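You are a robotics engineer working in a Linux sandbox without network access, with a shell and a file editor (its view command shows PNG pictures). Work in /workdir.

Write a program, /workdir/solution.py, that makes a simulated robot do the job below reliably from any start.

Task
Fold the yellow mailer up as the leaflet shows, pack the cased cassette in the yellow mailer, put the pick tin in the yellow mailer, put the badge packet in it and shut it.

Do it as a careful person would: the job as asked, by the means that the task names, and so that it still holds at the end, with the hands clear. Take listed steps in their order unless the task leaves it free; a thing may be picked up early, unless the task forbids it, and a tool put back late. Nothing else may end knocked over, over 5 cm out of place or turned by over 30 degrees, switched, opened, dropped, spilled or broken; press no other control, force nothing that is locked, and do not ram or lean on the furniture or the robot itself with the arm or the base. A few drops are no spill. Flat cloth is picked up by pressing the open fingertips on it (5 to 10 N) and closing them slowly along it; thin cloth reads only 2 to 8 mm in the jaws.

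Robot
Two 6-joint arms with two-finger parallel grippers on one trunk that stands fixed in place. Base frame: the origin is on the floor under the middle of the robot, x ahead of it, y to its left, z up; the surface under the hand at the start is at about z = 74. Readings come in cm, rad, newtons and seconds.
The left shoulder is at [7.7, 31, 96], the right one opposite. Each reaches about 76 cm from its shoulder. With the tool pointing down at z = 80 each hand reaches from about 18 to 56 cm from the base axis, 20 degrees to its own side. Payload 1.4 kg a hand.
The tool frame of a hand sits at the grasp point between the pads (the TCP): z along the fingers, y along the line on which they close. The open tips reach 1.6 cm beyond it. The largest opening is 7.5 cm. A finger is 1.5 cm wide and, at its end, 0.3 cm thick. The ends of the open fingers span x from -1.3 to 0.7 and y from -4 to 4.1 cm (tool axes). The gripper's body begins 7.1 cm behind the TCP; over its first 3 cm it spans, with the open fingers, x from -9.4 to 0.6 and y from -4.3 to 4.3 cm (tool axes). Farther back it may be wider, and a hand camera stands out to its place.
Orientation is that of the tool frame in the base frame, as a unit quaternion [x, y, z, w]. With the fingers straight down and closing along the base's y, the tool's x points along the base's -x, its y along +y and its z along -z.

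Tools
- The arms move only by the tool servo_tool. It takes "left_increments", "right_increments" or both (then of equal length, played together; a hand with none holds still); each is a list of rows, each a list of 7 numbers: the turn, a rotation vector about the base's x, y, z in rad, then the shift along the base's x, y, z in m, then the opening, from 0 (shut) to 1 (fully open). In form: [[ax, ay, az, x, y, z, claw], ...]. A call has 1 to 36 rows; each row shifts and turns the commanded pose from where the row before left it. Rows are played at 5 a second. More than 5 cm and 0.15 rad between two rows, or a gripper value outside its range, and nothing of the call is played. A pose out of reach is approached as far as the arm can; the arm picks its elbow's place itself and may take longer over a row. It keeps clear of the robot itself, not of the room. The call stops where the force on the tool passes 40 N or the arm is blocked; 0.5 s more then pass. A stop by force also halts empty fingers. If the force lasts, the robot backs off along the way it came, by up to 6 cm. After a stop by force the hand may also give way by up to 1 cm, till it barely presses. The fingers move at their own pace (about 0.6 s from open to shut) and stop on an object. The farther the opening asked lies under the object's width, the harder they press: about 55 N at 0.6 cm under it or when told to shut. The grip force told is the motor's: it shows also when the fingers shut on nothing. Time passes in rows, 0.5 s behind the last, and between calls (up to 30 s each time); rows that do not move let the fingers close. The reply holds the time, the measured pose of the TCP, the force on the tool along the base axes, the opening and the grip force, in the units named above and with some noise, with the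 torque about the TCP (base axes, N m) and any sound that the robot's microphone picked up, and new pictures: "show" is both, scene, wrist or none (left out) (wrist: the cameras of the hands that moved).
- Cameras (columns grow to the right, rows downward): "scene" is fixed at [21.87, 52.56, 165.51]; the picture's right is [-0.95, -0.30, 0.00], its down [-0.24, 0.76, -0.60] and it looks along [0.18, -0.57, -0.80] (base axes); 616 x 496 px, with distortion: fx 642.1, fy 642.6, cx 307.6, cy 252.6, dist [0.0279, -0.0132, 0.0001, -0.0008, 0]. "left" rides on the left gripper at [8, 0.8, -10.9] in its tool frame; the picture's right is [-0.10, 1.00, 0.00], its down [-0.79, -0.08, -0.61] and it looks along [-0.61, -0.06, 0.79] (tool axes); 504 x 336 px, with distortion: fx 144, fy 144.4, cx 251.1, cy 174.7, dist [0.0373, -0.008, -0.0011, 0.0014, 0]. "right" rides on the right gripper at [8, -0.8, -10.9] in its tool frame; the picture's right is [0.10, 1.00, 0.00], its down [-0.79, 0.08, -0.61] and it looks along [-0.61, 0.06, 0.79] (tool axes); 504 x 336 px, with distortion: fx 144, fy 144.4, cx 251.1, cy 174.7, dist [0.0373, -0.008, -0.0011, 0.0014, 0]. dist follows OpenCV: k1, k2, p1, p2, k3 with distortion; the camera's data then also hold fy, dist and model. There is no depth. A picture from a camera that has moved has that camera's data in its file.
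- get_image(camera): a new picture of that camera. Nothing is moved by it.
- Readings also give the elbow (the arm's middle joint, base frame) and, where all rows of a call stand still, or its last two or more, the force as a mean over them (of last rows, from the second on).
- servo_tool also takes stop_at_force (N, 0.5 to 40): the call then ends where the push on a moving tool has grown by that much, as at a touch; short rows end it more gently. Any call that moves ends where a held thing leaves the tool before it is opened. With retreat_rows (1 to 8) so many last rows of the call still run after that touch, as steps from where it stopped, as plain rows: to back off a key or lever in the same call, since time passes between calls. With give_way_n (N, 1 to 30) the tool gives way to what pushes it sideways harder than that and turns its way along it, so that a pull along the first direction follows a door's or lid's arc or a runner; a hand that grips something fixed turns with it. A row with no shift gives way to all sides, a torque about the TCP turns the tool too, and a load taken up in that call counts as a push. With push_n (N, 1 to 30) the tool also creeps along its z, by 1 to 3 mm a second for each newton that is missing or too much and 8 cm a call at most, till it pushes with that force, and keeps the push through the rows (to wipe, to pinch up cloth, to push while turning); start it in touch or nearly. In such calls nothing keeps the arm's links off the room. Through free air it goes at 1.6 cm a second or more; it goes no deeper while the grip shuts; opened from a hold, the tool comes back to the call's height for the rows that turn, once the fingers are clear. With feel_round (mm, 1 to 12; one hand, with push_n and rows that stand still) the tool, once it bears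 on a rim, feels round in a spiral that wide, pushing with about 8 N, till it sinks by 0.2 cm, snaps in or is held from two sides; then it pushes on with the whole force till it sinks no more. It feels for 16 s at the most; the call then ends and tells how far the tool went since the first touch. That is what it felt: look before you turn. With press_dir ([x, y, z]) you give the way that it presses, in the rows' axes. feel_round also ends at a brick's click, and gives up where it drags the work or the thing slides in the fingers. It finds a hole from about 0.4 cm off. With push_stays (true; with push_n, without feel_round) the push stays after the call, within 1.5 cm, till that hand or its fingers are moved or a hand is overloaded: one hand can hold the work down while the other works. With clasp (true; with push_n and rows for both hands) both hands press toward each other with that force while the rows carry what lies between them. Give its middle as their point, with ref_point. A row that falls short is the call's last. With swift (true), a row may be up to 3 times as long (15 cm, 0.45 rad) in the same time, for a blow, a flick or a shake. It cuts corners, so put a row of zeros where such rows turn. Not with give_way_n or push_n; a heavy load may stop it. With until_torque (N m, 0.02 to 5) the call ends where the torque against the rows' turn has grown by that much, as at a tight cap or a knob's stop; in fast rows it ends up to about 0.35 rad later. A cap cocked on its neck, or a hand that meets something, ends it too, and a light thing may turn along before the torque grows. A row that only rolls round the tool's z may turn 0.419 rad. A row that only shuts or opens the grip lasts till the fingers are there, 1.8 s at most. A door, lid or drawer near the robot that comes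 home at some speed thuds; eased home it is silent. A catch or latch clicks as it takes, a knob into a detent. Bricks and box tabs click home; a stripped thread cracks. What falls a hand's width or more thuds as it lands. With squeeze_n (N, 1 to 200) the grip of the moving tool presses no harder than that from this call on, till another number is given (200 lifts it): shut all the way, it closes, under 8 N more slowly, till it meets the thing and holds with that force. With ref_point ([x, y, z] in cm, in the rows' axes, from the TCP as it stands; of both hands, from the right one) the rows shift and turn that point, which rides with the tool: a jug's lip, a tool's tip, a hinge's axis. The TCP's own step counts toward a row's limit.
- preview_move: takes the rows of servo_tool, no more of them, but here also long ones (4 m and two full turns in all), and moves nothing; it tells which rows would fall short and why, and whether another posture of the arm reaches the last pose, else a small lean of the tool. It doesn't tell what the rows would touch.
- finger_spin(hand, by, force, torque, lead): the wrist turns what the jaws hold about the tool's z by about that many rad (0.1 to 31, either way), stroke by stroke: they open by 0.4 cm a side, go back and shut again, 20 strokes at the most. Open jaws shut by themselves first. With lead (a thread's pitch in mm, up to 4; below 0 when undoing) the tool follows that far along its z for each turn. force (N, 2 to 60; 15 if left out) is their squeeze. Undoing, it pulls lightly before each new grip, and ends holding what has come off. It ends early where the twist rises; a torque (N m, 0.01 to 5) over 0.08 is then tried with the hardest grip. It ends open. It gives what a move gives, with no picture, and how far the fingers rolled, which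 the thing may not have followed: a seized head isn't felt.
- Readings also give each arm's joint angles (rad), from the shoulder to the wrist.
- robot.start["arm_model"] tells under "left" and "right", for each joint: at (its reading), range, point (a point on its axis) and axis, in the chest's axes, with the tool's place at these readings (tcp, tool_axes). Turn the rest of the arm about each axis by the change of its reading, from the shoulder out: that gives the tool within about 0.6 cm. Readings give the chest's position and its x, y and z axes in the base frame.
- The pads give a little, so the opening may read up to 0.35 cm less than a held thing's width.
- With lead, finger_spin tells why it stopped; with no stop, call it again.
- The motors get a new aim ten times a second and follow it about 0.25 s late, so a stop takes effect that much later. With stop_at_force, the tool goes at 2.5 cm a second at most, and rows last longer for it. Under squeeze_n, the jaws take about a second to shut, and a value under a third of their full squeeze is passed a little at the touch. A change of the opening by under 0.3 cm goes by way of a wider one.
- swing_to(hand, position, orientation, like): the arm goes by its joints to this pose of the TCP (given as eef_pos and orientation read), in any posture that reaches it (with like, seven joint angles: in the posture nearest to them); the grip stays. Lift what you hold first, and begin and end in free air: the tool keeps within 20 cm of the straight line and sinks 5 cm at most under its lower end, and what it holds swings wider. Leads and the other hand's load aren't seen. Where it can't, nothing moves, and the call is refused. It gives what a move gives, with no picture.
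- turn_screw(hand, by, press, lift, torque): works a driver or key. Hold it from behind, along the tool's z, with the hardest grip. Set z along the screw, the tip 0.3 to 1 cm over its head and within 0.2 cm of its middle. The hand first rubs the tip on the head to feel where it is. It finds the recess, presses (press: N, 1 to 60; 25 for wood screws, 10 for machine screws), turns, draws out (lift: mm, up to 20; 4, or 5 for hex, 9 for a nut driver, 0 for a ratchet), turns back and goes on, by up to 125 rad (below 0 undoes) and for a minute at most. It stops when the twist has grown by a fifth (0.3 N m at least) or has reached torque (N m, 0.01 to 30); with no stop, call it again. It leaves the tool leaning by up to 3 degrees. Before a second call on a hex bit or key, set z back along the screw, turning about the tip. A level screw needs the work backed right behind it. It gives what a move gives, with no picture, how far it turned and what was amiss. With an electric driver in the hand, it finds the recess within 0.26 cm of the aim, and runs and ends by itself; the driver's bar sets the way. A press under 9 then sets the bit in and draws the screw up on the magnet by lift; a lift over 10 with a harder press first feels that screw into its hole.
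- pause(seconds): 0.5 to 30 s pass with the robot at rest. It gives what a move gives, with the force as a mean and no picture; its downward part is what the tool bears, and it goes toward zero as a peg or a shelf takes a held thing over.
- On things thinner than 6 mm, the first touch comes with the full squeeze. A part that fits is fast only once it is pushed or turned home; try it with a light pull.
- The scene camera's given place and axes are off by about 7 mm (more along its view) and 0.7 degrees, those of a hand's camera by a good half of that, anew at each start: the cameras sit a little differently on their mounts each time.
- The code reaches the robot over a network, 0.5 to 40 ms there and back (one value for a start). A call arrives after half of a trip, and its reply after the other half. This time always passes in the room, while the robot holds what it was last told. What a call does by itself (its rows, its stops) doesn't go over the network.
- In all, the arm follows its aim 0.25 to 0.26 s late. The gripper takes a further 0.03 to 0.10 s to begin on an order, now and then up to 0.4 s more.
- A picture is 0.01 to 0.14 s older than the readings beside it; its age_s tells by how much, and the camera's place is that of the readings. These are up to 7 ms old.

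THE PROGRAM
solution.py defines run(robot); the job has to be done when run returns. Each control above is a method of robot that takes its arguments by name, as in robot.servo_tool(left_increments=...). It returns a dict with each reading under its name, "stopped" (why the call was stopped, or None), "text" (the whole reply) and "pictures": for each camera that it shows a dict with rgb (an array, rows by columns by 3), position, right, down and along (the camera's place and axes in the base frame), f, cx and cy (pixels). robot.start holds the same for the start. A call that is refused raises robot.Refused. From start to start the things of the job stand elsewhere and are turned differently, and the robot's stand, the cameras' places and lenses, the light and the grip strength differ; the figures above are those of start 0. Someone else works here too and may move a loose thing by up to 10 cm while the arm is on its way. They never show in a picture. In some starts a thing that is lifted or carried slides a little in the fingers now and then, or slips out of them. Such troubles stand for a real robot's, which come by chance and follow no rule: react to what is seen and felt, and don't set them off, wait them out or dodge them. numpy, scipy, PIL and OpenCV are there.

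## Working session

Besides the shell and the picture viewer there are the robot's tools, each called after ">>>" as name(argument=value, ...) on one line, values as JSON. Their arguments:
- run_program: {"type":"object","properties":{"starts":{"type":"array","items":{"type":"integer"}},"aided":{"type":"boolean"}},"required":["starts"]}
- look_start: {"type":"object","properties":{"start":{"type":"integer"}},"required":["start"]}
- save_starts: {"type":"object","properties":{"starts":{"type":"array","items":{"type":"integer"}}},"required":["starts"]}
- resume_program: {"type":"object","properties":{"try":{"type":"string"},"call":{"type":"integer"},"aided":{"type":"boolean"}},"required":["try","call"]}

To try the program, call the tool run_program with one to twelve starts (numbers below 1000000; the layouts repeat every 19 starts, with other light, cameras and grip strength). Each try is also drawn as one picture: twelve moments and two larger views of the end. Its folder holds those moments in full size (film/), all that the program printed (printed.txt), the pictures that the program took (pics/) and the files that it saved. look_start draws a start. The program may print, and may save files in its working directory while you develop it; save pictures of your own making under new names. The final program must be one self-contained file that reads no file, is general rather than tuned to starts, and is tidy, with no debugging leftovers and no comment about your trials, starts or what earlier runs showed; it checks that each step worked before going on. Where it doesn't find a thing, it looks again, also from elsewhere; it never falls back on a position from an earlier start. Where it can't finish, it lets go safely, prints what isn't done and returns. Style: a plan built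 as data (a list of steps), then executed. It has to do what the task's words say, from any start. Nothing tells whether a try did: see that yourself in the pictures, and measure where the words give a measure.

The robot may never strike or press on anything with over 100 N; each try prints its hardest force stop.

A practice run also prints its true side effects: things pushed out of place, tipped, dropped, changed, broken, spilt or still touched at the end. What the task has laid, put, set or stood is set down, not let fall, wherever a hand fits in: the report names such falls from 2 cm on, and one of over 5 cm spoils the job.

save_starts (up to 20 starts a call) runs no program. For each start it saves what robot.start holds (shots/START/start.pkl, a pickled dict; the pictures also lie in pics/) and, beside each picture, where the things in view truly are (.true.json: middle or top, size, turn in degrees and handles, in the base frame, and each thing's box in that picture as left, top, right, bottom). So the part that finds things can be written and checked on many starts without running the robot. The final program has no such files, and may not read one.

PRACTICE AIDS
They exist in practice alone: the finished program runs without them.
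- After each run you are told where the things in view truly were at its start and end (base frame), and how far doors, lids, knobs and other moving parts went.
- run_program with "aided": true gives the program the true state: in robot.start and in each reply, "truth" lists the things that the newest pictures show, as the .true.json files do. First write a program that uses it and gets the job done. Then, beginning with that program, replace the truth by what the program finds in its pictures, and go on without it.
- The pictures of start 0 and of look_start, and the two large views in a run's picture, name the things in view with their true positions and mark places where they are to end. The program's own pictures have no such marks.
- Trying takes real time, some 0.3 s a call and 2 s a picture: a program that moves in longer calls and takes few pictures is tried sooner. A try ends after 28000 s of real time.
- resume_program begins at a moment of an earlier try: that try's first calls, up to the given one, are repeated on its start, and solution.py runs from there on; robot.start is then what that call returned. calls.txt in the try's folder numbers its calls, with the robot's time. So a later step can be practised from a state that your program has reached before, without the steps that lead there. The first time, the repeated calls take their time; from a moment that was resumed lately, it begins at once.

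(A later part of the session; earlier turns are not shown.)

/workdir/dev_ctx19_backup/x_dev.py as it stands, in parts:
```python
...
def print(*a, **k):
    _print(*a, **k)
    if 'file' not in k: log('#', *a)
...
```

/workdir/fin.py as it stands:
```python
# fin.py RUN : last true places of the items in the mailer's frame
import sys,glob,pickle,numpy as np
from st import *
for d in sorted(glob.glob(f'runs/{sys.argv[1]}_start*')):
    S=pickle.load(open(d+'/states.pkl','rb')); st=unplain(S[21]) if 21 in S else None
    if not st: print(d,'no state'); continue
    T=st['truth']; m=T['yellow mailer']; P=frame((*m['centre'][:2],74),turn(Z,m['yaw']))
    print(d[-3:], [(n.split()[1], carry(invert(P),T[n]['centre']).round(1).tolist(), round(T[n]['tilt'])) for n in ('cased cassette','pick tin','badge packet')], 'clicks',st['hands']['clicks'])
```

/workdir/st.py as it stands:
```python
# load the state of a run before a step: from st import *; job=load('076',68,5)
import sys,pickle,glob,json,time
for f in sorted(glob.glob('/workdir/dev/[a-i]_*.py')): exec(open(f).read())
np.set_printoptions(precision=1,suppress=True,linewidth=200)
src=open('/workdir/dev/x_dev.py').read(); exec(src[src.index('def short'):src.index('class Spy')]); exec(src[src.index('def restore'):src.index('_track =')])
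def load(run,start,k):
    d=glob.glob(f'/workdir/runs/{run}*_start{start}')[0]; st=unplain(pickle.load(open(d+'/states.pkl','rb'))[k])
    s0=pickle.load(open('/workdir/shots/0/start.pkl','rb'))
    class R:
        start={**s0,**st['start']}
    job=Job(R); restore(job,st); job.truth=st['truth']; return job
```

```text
truly, at the end (base frame, cm): yellow mailer middle [36.6, -2.0, 74.1], turned -84.0 degrees; yellow mailer left wall top middle [35.7, 7.0, 81.5], turned to 86.2 degrees (shut 90.0, open 0.0); yellow mailer right wall top middle [37.5, -10.9, 81.5], turned to 88.5 degrees (shut 90.0, open 0.0); yellow mailer left outer wall middle [35.7, 7.3, 77.8], turned to 89.6 degrees (shut 90.0, open 0.0); yellow mailer left front ear middle [32.1, 6.6, 77.9], turned to 89.5 degrees (shut 90.0, open 0.0); yellow mailer left lid wing middle [36.7, 6.3, 78.5], turned to 89.2 degrees (shut 90.0, open 0.0); yellow mailer left inner wall middle [35.7, 6.6, 77.9], turned to 93.2 degrees (shut 90.0, open 0.0); yellow mailer right front ear middle [33.9, -11.3, 77.9], turned to 89.5 degrees (shut 90.0, open 0.0); yellow mailer left back ear middle [39.3, 7.4, 77.9], turned to 89.5 degrees (shut 90.0, open 0.0); yellow mailer right outer wall middle [37.5, -11.3, 77.8], turned to 89.6 degrees (shut 90.0, open 0.0); yellow mailer right inner wall middle [37.5, -10.6, 77.9], turned to 91.3 degrees (shut 90.0, open 0.0); yellow mailer right lid wing middle [38.4, -10.1, 78.5], turned to 88.9 degrees (shut 90.0, open 0.0); yellow mailer lid middle [37.5, -1.9, 81.3], turned to 97.1 degrees (shut 90.0, open 0.0); yellow mailer tuck flap middle [31.4, -2.5, 77.8], turned to 81.7 degrees (shut 90.0, open 0.0); yellow mailer front wall middle [30.4, -2.6, 77.8], turned to 84.1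 degrees (shut 90.0, open 0.0); yellow mailer back wall middle [42.8, -1.3, 77.8], turned to 84.4 degrees (shut 90.0, open 0.0)
truly, parts that move: yellow mailer left front ear turns from 90 (shut) to 0 (open) degrees: -0 at the start, -18.2 to 165.8 on the way, 89.5 at the end; yellow mailer left wall top turns from 90 (shut) to 0 (open) degrees: 0 at the start, -0.3 to 98.3 on the way, 86.2 at the end; yellow mailer left inner wall turns from 90 (shut) to 0 (open) degrees: 0 at the start, -0.1 to 119.6 on the way, 93.2 at the end; yellow mailer left outer wall turns from 90 (shut) to 0 (open) degrees: -0 at the start, -1.3 to 90.4 on the way, 89.6 at the end; yellow mailer right outer wall turns from 90 (shut) to 0 (open) degrees: -0 at the start, -0.5 to 90.4 on the way, 89.6 at the end; yellow mailer right wall top turns from 90 (shut) to 0 (open) degrees: 0 at the start, -0.5 to 98.5 on the way, 88.5 at the end; yellow mailer right back ear turns from 90 (shut) to 0 (open) degrees: 0 at the start, 0 to 172 on the way, 89.5 at the end; yellow mailer right front ear turns from 90 (shut) to 0 (open) degrees: -0 at the start, -18.2 to 164.5 on the way, 89.5 at the end
The mailer is folded, packed and shut.

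start 235: the program ran to its end; ended at 705 s after 594 calls; force stops 0; side effects: none; picture: runs/103_start235/film.png
truly, at the start (base frame, cm): yellow mailer middle [44.4, -14.5, 74.1], turned -124.0 degrees; cased cassette middle [45.0, -46.0, 77.4], turned -12.0 degrees; yellow mailer inside top [44.7, -14.7, 74.3], turned -124.0 degrees; pick tin middle [44.7, 19.3, 74.8], turned -133.0 degrees; badge packet middle [33.5, 5.5, 74.8], turned -17.0 degrees; yellow mailer right front ear middle [30.1, -18.9, 74.1], turned to -0.0 degrees (shut 90.0, open 0.0); yellow mailer right outer wall middle [37.1, -25.3, 74.1], turned to -0.0 degrees (shut 90.0, open 0.0); yellow mailer right wall top middle [34.9, -28.6, 74.1], turned to 0.0 degrees (shut 90.0, open 0.0); yellow mailer right inner wall middle [32.7, -31.8, 74.1], turned to 0.0 degrees (shut 90.0, open 0.0); yellow mailer front wall middle [36.5, -9.2, 74.1], turned to -0.0 degrees (shut 90.0, open 0.0); yellow mailer left front ear middle [43.2, 0.4, 74.1], turned to -0.0 degrees (shut 90.0, open 0.0); yellow mailer right back ear middle [45.6, -29.4, 74.1], turned to 0.0 degrees (shut 90.0, open 0.0); yellow mailer back wall middle [52.3, -19.9, 74.1], turned to -0.0 degrees (shut 90.0, open 0.0); yellow mailer left outer wall middle [51.7, -3.8, 74.1], turned to -0.0 degrees (shut 90.0, open 0.0); yellow mailer left wall top middle [54.0, -0.5, 74.1], turned to 0.0 degrees (shut 90.0, open 0.0); yellow mailer right lid wing middle [53.9, -34.2, 74.1], turned to 0.0 degrees (shut 90.0, open 0.0)
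truly, at the end (base frame, cm): yellow mailer left wall top middle [36.0, 7.5, 81.5], turned to 86.0 degrees (shut 90.0, open 0.0); yellow mailer right wall top middle [36.0, -10.5, 81.5], turned to 88.6 degrees (shut 90.0, open 0.0); yellow mailer left front ear middle [32.4, 7.5, 77.9], turned to 89.5 degrees (shut 90.0, open 0.0); yellow mailer left outer wall middle [36.0, 7.8, 77.8], turned to 89.6 degrees (shut 90.0, open 0.0); yellow mailer left lid wing middle [36.9, 6.7, 78.5], turned to 89.2 degrees (shut 90.0, open 0.0); yellow mailer left inner wall middle [36.0, 7.1, 77.9], turned to 93.4 degrees (shut 90.0, open 0.0); yellow mailer right front ear middle [32.4, -10.5, 77.9], turned to 89.5 degrees (shut 90.0, open 0.0); yellow mailer right outer wall middle [36.0, -10.9, 77.8], turned to 89.6 degrees (shut 90.0, open 0.0); yellow mailer right lid wing middle [36.9, -9.8, 78.5], turned to 89.1 degrees (shut 90.0, open 0.0); yellow mailer right inner wall middle [36.0, -10.2, 77.9], turned to 90.9 degrees (shut 90.0, open 0.0); purple plug middle [38.4, 31.1, 74.6], turned 0.0 degrees; yellow mailer lid middle [36.8, -1.5, 81.3], turned to 97.0 degrees (shut 90.0, open 0.0); blue plug middle [35.4, 32.7, 74.6], turned 0.0 degrees; yellow mailer tuck flap middle [30.8, -1.5, 77.8], turned to 81.9 degrees (shut 90.0, open 0.0); yellow mailer front wall middle [29.8, -1.5, 77.8], turned to 84.9 degrees (shut 90.0, open 0.0); yellow plug middle [32.4, 36.8, 74.6], turned 0.0 degrees
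truly, parts that move: yellow mailer right front ear turns from 90 (shut) to 0 (open) degrees: -0 at the start, -23.6 to 163.9 on the way, 89.5 at the end; yellow mailer right outer wall turns from 90 (shut) to 0 (open) degrees: -0 at the start, -0 to 90.4 on the way, 89.6 at the end; yellow mailer right wall top turns from 90 (shut) to 0 (open) degrees: 0 at the start, 0 to 94.4 on the way, 88.6 at the end; yellow mailer right inner wall turns from 90 (shut) to 0 (open) degrees: 0 at the start, -0.2 to 120.1 on the way, 90.9 at the end; yellow mailer front wall turns from 90 (shut) to 0 (open) degrees: -0 at the start, -0 to 145.1 on the way, 84.9 at the end; yellow mailer left front ear turns from 90 (shut) to 0 (open) degrees: -0 at the start, -23.6 to 164.4 on the way, 89.5 at the end; yellow mailer right back ear turns from 90 (shut) to 0 (open) degrees: 0 at the start, 0 to 172 on the way, 89.5 at the end; yellow mailer back wall turns from 90 (shut) to 0 (open) degrees: -0 at the start, -0 to 92.3 on the way, 84.5 at the end
Not yet done: square the blank up.
Not yet done: square the blank up.
The mailer is folded, packed and shut.
```

```bash
cd /workdir && cmp solution.py solution_103.py && echo same && wc -l solution.py && python3 -c "import ast;ast.parse(open('solution.py').read());print('ok')" && grep -nE "open\(|np\.load|pickle|truth|imread|imwrite|savez" solution.py; ls runs | tail -15; ls runs/103_start235
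```

```text
same
2261 solution.py
ok
1172:    def is_open(place):
1181:    ways = (way_to(shift, lean) for shift in shifts if is_open(frame(shift) @ item.pose) for lean in (25, 40, 0, -28))
102_start214
102_start216
102_start222
103_start224
103_start225
103_start226
103_start227
103_start228
103_start229
103_start230
103_start231
103_start232
103_start233
103_start234
103_start235
calls.txt
film
film.png
pics
printed.txt
solution.py
```

```bash
cd /workdir && python3 fin.py 103 2>&1 | tail -40; for d in runs/103_start*; do echo "== $d"; tail -3 $d/printed.txt; done
```

```text
Traceback (most recent call last):
  File "/workdir/fin.py", line 5, in <module>
    S=pickle.load(open(d+'/states.pkl','rb')); st=unplain(S[21]) if 21 in S else None
                  ~~~~^^^^^^^^^^^^^^^^^^^^^^
FileNotFoundError: [Errno 2] No such file or directory: 'runs/103_start224/states.pkl'
== runs/103_start224
Trouble (roll the left wall in): the mailer does not look as expected.
Not yet done: roll the left wall in.
The mailer is folded, packed and shut.
== runs/103_start225
Trouble (pack the cased cassette): the arms stopped in row 3 (right hand): the held thing left the tool; the commanded pose is now the measured one.
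Not yet done: pack the cased cassette.
The mailer is folded, packed and shut.
== runs/103_start226
The mailer is folded, packed and shut.
== runs/103_start227
The mailer is folded, packed and shut.
== runs/103_start228
Not yet done: bring far things within reach.
The mailer is folded, packed and shut.
== runs/103_start229
Not yet done: bend the back wall further.
The mailer is folded, packed and shut.
== runs/103_start230
The mailer is folded, packed and shut.
== runs/103_start231
The mailer is folded, packed and shut.
== runs/103_start232
Not yet done: make room for folding.
Trouble (make room for folding): the arms stopped in row 3 (left hand): the force on the tool passed its limit at 40 N (the readings are from after the stop); the commanded pose is now the measured one.
The mailer is folded, packed and shut.
== runs/103_start233
The mailer is folded, packed and shut.
== runs/103_start234
The mailer is folded, packed and shut.
== runs/103_start235
Not yet done: square the blank up.
Not yet done: square the blank up.
The mailer is folded, packed and shut.
```

View /workdir/runs/103_start235/film.png

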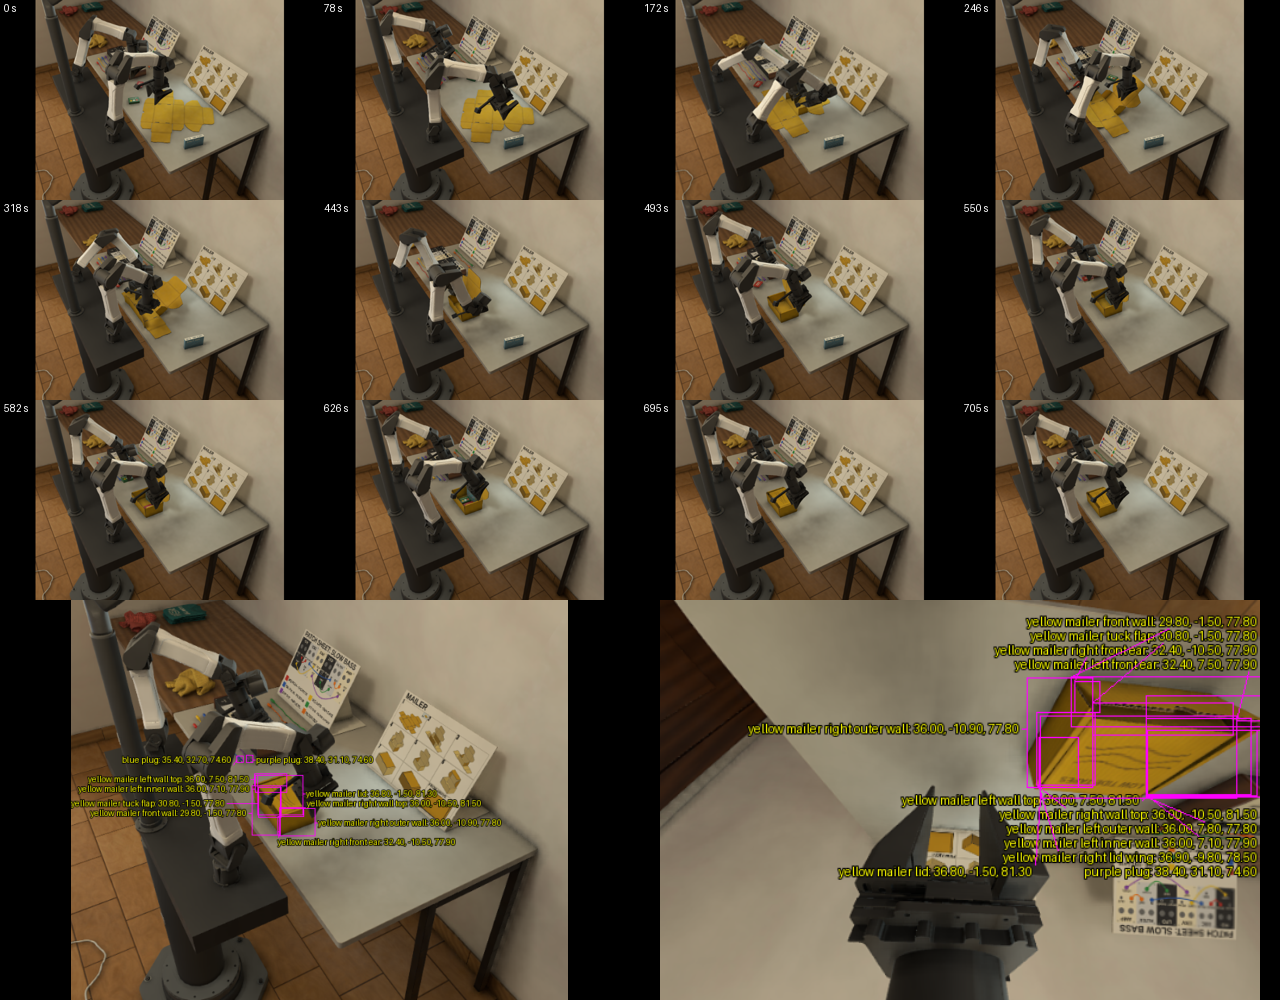

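```bash
cd /workdir && for d in runs/103_start*; do echo "== $d: $(cmp $d/solution.py solution.py && echo samecode) pics=$(ls $d/pics/*.png 2>/dev/null | wc -l) film=$(ls $d/film | wc -l)"; cat $d/printed.txt | cut -c1-170; done; ls runs/103_start235/film; ls runs/103_start235/pics | tail -30; cat mont.py
```

```text
== runs/103_start224: samecode pics=214 film=12
Trouble (stand the front wall up): the arms stopped in row 3 (right hand): the force on the tool passed its limit at 40 N (the readings are from after the stop); the comm
Not yet done: stand the front wall up.
Trouble (roll the left wall in): the mailer does not look as expected.
Not yet done: roll the left wall in.
The mailer is folded, packed and shut.
== runs/103_start225: samecode pics=205 film=12
Not yet done: square the blank up.
Trouble (pack the cased cassette): the arms stopped in row 3 (right hand): the held thing left the tool; the commanded pose is now the measured one.
Not yet done: pack the cased cassette.
The mailer is folded, packed and shut.
== runs/103_start226: samecode pics=190 film=12
The mailer is folded, packed and shut.
== runs/103_start227: samecode pics=196 film=12
The mailer is folded, packed and shut.
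== runs/103_start228: samecode pics=199 film=12
Not yet done: bring far things within reach.
The mailer is folded, packed and shut.
== runs/103_start229: samecode pics=202 film=12
Not yet done: bend the back wall further.
The mailer is folded, packed and shut.
== runs/103_start230: samecode pics=200 film=12
The mailer is folded, packed and shut.
== runs/103_start231: samecode pics=190 film=12
The mailer is folded, packed and shut.
== runs/103_start232: samecode pics=304 film=12
Not yet done: make room for folding.
Not yet done: make room for folding.
Not yet done: make room for folding.
Not yet done: make room for folding.
Not yet done: make room for folding.
Trouble (make room for folding): the arms stopped in row 3 (left hand): the force on the tool passed its limit at 40 N (the readings are from after the stop); the command
The mailer is folded, packed and shut.
== runs/103_start233: samecode pics=190 film=12
The mailer is folded, packed and shut.
== runs/103_start234: samecode pics=193 film=12
The mailer is folded, packed and shut.
== runs/103_start235: samecode pics=212 film=12
Not yet done: square the blank up.
Not yet done: square the blank up.
The mailer is folded, packed and shut.
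00_0s.png
01_78s.png
02_172s.png
03_246s.png
04_318s.png
05_443s.png
06_493s.png
07_550s.png
08_582s.png
09_626s.png
10_695s.png
11_705s.png
582_scene.json
582_scene.png
583_right.json
583_right.png
584_left.json
584_left.png
585_scene.json
585_scene.png
586_right.json
586_right.png
587_left.json
587_left.png
592_scene.json
592_scene.png
593_right.json
593_right.png
594_left.json
594_left.png
612_scene.json
612_scene.png
613_right.json
613_right.png
614_left.json
614_left.png
619_scene.json
619_scene.png
620_right.json
620_right.png
621_left.json
621_left.png
import sys,cv2,numpy as np
# usage: mont.py out cols scale files...
out,cols,sc=sys.argv[1],int(sys.argv[2]),float(sys.argv[3]); ims=[]
for f in sys.argv[4:]:
    crop=None
    if ':' in f: f,c=f.split(':'); crop=list(map(int,c.split(',')))
    i=cv2.imread(f)
    if crop: i=i[crop[1]:crop[3],crop[0]:crop[2]]
    i=cv2.resize(i,None,fx=sc,fy=sc,interpolation=cv2.INTER_CUBIC if sc>1 else cv2.INTER_AREA)
    cv2.putText(i,f.split('/')[-1][:-4],(3,14),0,.5,(255,0,0),1); ims.append(i)
h=max(i.shape[0] for i in ims);w=max(i.shape[1] for i in ims)
ims=[np.pad(i,((0,h-i.shape[0]),(0,w-i.shape[1]),(0,0))) for i in ims]
while len(ims)%cols: ims.append(np.zeros_like(ims[0]))
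cv2.imwrite(out,np.vstack([np.hstack(ims[k:k+cols]) for k in range(0,len(ims),cols)]))
```

```bash
cd /workdir && tail -75 runs/103_start235/calls.txt | cut -c1-130; ls runs/103_start235/pics/*.png | tail -60 | xargs -n1 basename | tr '\n' ' '
```

```text
520 609.3 s servo_tool
521 610.5 s servo_tool
522 613.4 s servo_tool
523 615.1 s servo_tool
524 616.7 s servo_tool
525 620.0 s servo_tool
526 621.4 s servo_tool
527 622.5 s servo_tool
528 624.2 s servo_tool
529 626.3 s servo_tool
530 626.3 s get_image
531 626.4 s get_image
532 626.4 s get_image
533 626.7 s get_image
534 626.8 s get_image
535 626.8 s get_image
536 630.5 s servo_tool
537 630.5 s get_image
538 630.6 s get_image
539 630.6 s get_image
540 632.2 s servo_tool
541 633.3 s servo_tool
542 633.4 s preview_move
543 633.4 s preview_move
544 633.5 s preview_move
545 638.2 s servo_tool
546 640.3 s servo_tool
547 642.2 s servo_tool
548 644.2 s servo_tool
549 645.8 s servo_tool
550 647.7 s servo_tool
551 649.7 s servo_tool
552 654.4 s servo_tool
553 656.2 s servo_tool
554 657.9 s servo_tool
555 657.9 s get_image
556 658.0 s get_image
557 658.0 s get_image
558 658.9 s get_image
559 658.9 s get_image
560 659.0 s get_image
561 659.2 s preview_move
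562 663.5 s servo_tool
563 664.8 s servo_tool
564 668.0 s servo_tool
565 668.0 s get_image
566 668.1 s get_image
567 668.1 s get_image
568 670.1 s servo_tool
569 671.2 s servo_tool
570 672.5 s servo_tool
571 673.9 s servo_tool
572 674.8 s servo_tool
573 675.8 s servo_tool
574 677.2 s servo_tool
575 678.7 s servo_tool
576 680.3 s servo_tool
577 682.0 s servo_tool
578 683.0 s servo_tool
579 684.3 s servo_tool
580 685.6 s servo_tool
581 686.6 s servo_tool
582 689.1 s servo_tool
583 690.9 s servo_tool
584 694.9 s servo_tool
585 694.9 s get_image
586 695.0 s get_image
587 695.0 s get_image
588 697.4 s servo_tool
589 700.5 s servo_tool
590 702.4 s servo_tool
591 704.4 s servo_tool
592 704.4 s get_image
593 704.5 s get_image
594 704.5 s get_image
452_left.png 453_scene.png 454_right.png 456_right.png 464_scene.png 465_right.png 466_left.png 474_scene.png 475_right.png 476_left.png 479_scene.png 480_left.png 482_left.png 490_scene.png 491_right.png 492_left.png 501_scene.png 502_right.png 503_left.png 506_scene.png 507_left.png 509_scene.png 510_left.png 512_left.png 520_scene.png 521_right.png 522_left.png 531_scene.png 532_right.png 533_left.png 536_scene.png 537_right.png 538_left.png 543_scene.png 544_right.png 545_left.png 557_scene.png 558_right.png 559_left.png 560_scene.png 561_right.png 562_left.png 564_scene.png 565_right.png 566_left.png 582_scene.png 583_right.png 584_left.png 585_scene.png 586_right.png 587_left.png 592_scene.png 593_right.png 594_left.png 612_scene.png 613_right.png 614_left.png 619_scene.png 620_right.png 621_left.png 
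```

```bash
cd /workdir && python3 mont.py /tmp/m235.png 6 0.5 $(ls runs/103_start235/pics/*_scene.png | tail -18) && echo done
```

```text
done
```

```bash
cd /workdir && python3 mont.py /tmp/m235.png 3 1 runs/103_start235/pics/{557_scene,558_right,559_left,564_scene,565_right,566_left}.png
```

```text
(no output)
```

View /tmp/m235.png

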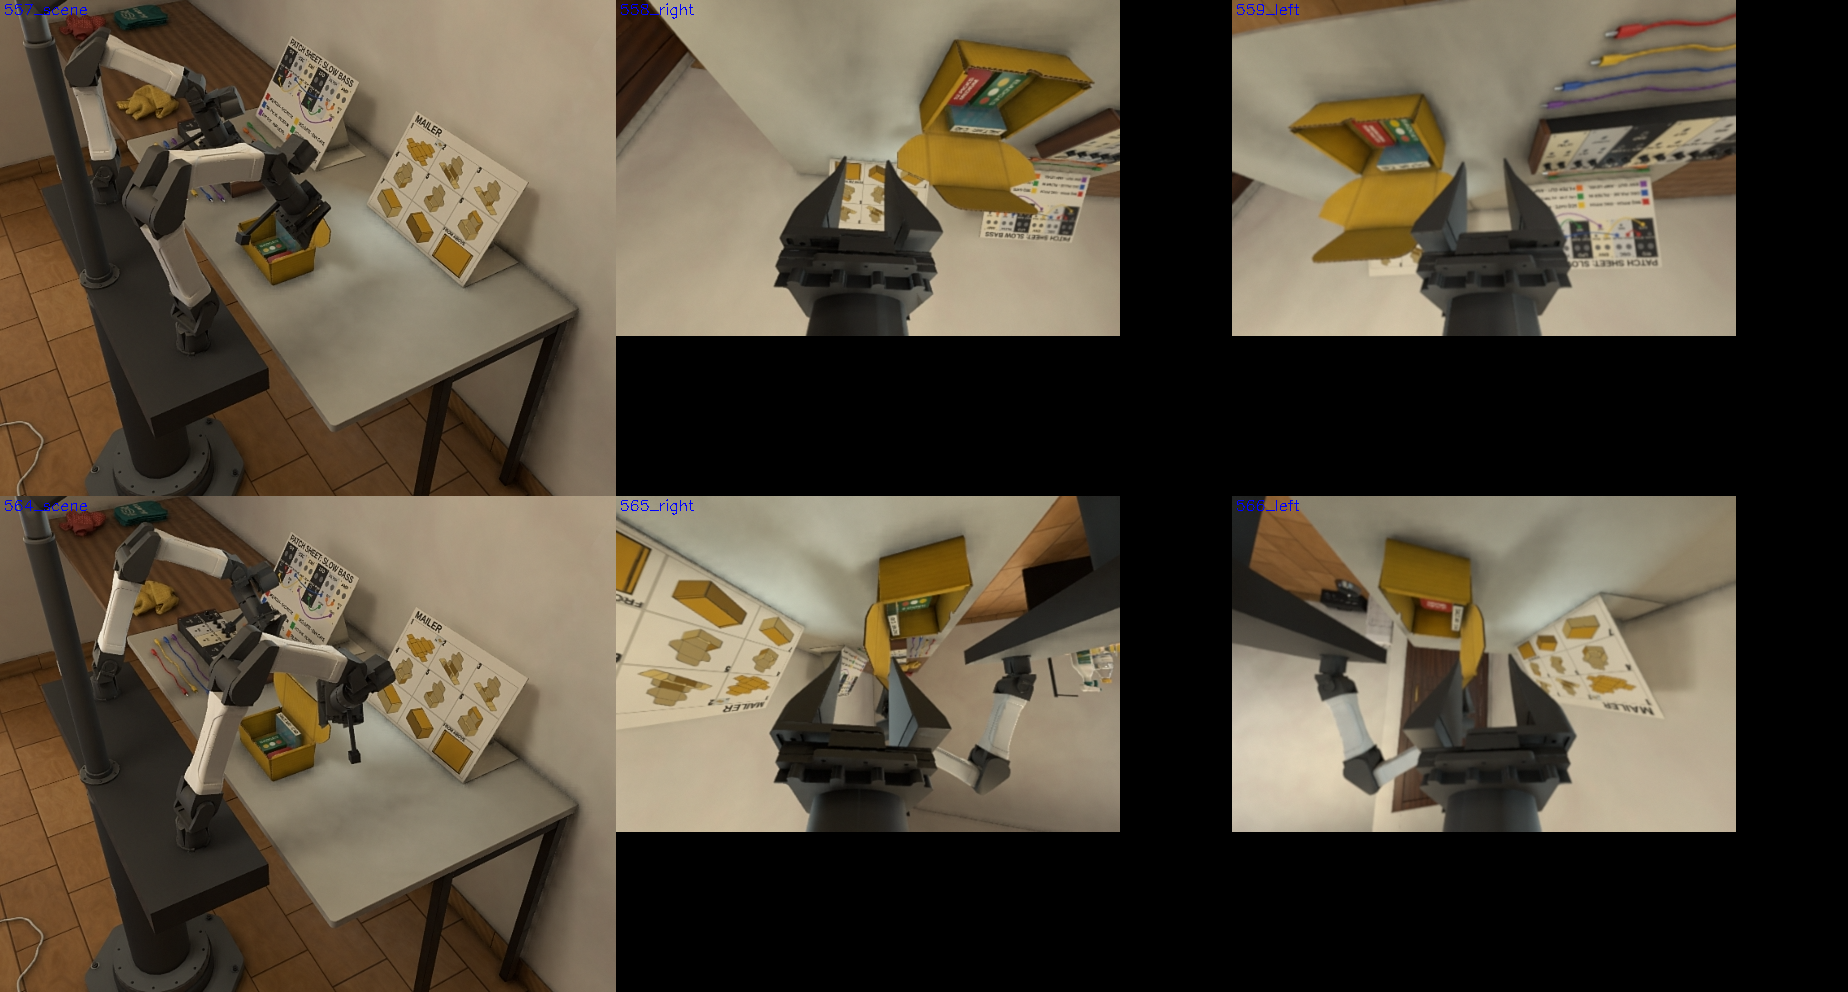

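```bash
cd /workdir && cat > /tmp/all12.py <<'E'
import glob,cv2,numpy as np,os
def tile(f,crop,label,s):
    i=cv2.imread(f)[crop[1]:crop[3],crop[0]:crop[2]]
    i=cv2.resize(i,None,fx=s,fy=s,interpolation=cv2.INTER_CUBIC)
    cv2.putText(i,label,(3,16),0,.55,(255,0,0),2); return i
for name,idx in (('open',-8),('shut',-1)):
    t=[]
    for d in sorted(glob.glob('runs/103_start*')):
        sc=sorted(glob.glob(d+'/pics/*_scene.png'),key=lambda f:int(os.path.basename(f).split('_')[0]))
        n=int(os.path.basename(sc[idx]).split('_')[0])
        t.append(tile(f'{d}/pics/{n+1:03d}_right.png',(230,0,504,210),d[-3:]+f' {n+1}',1.6))
    cv2.imwrite(f'/tmp/{name}12.png',np.vstack([np.hstack(t[k:k+4]) for k in range(0,12,4)]))
E
python3 /tmp/all12.py
```

```text
(no output)
```

View /tmp/open12.png

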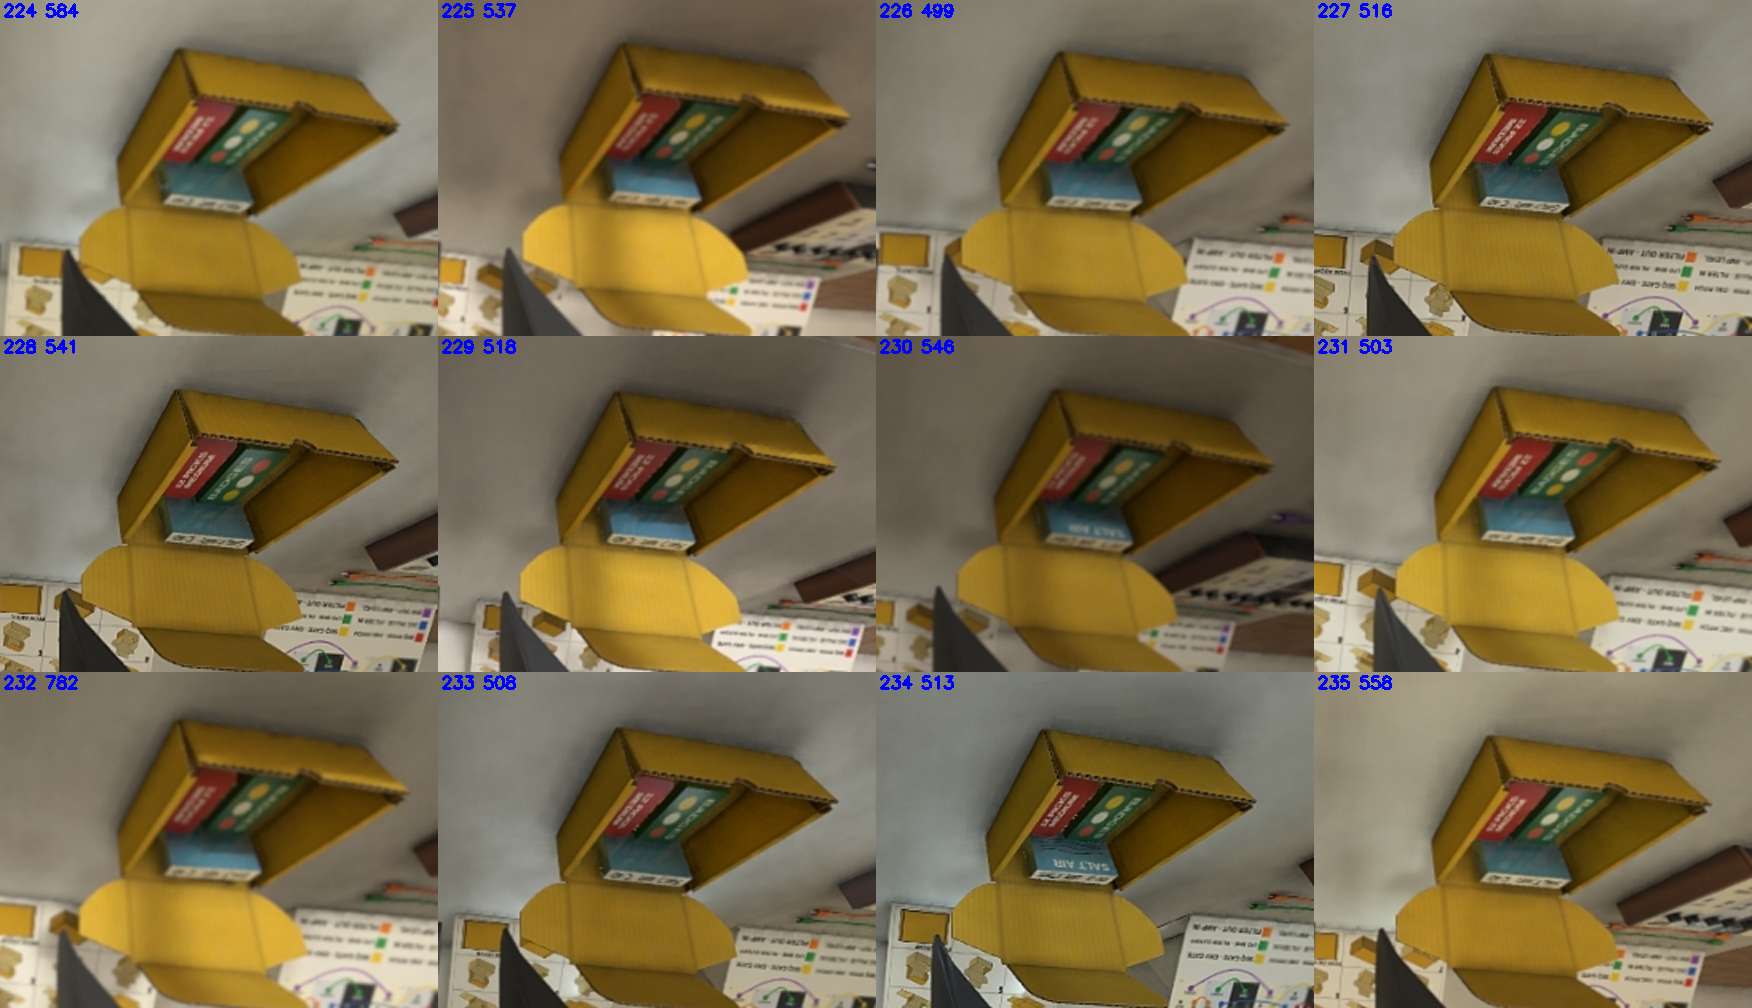

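View /tmp/shut12.png

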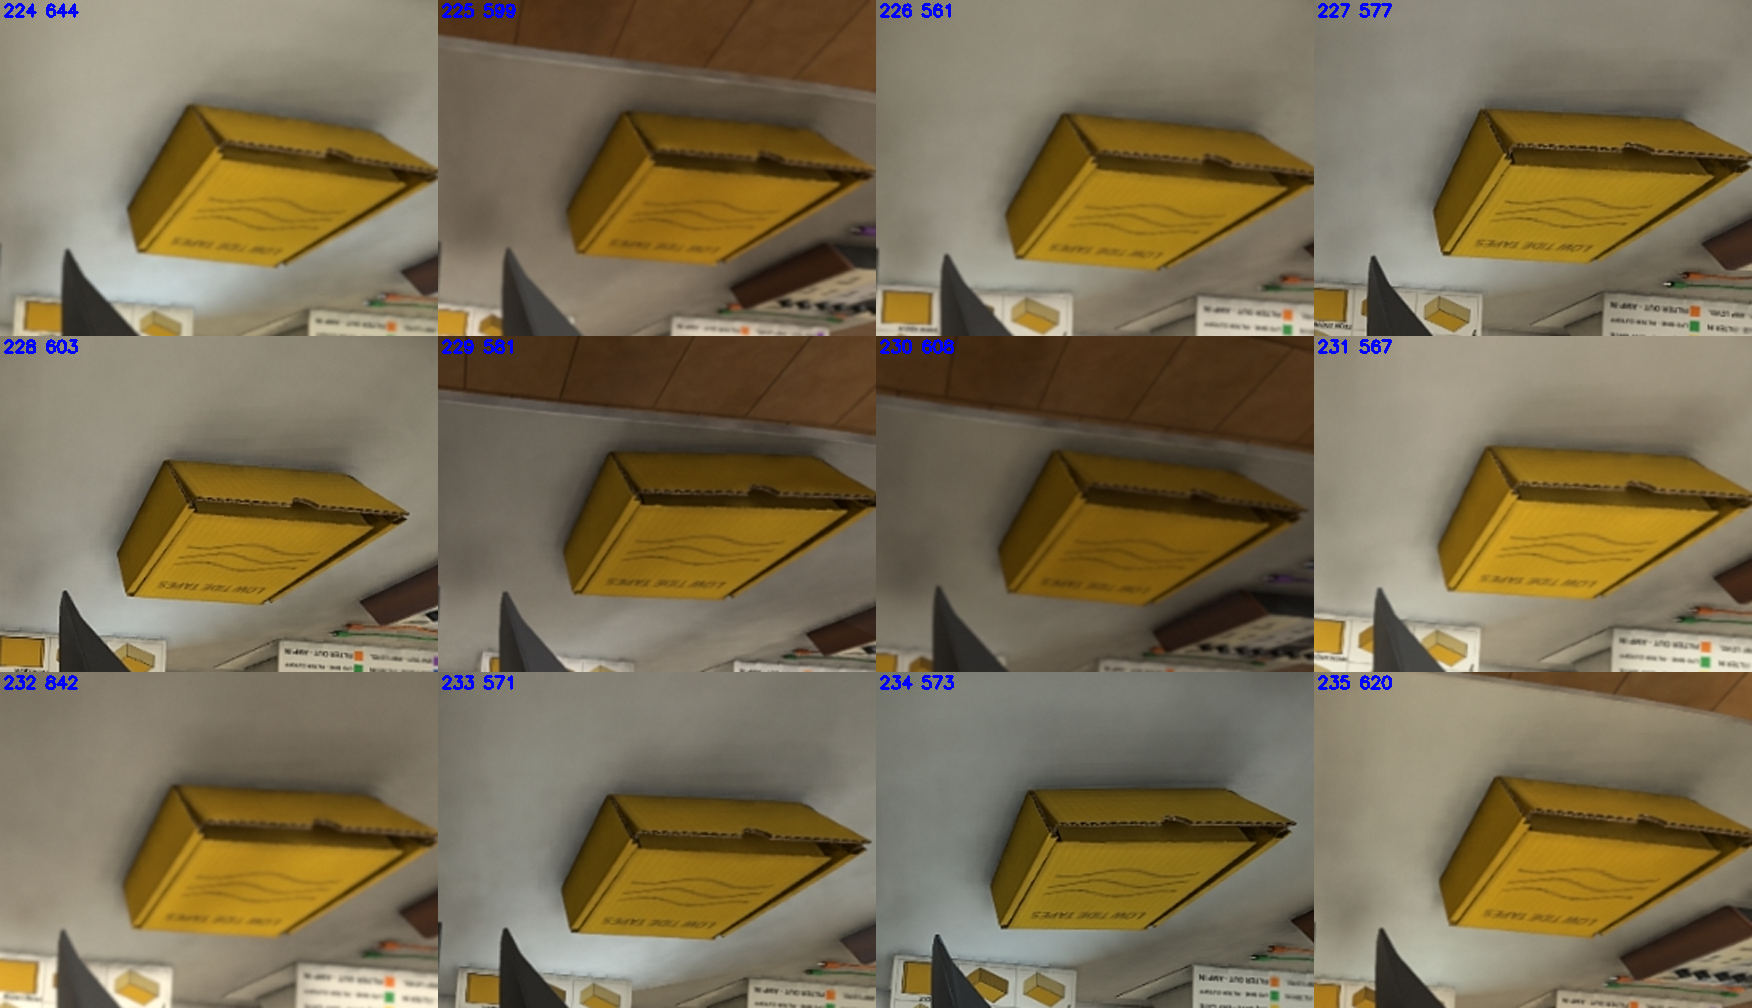

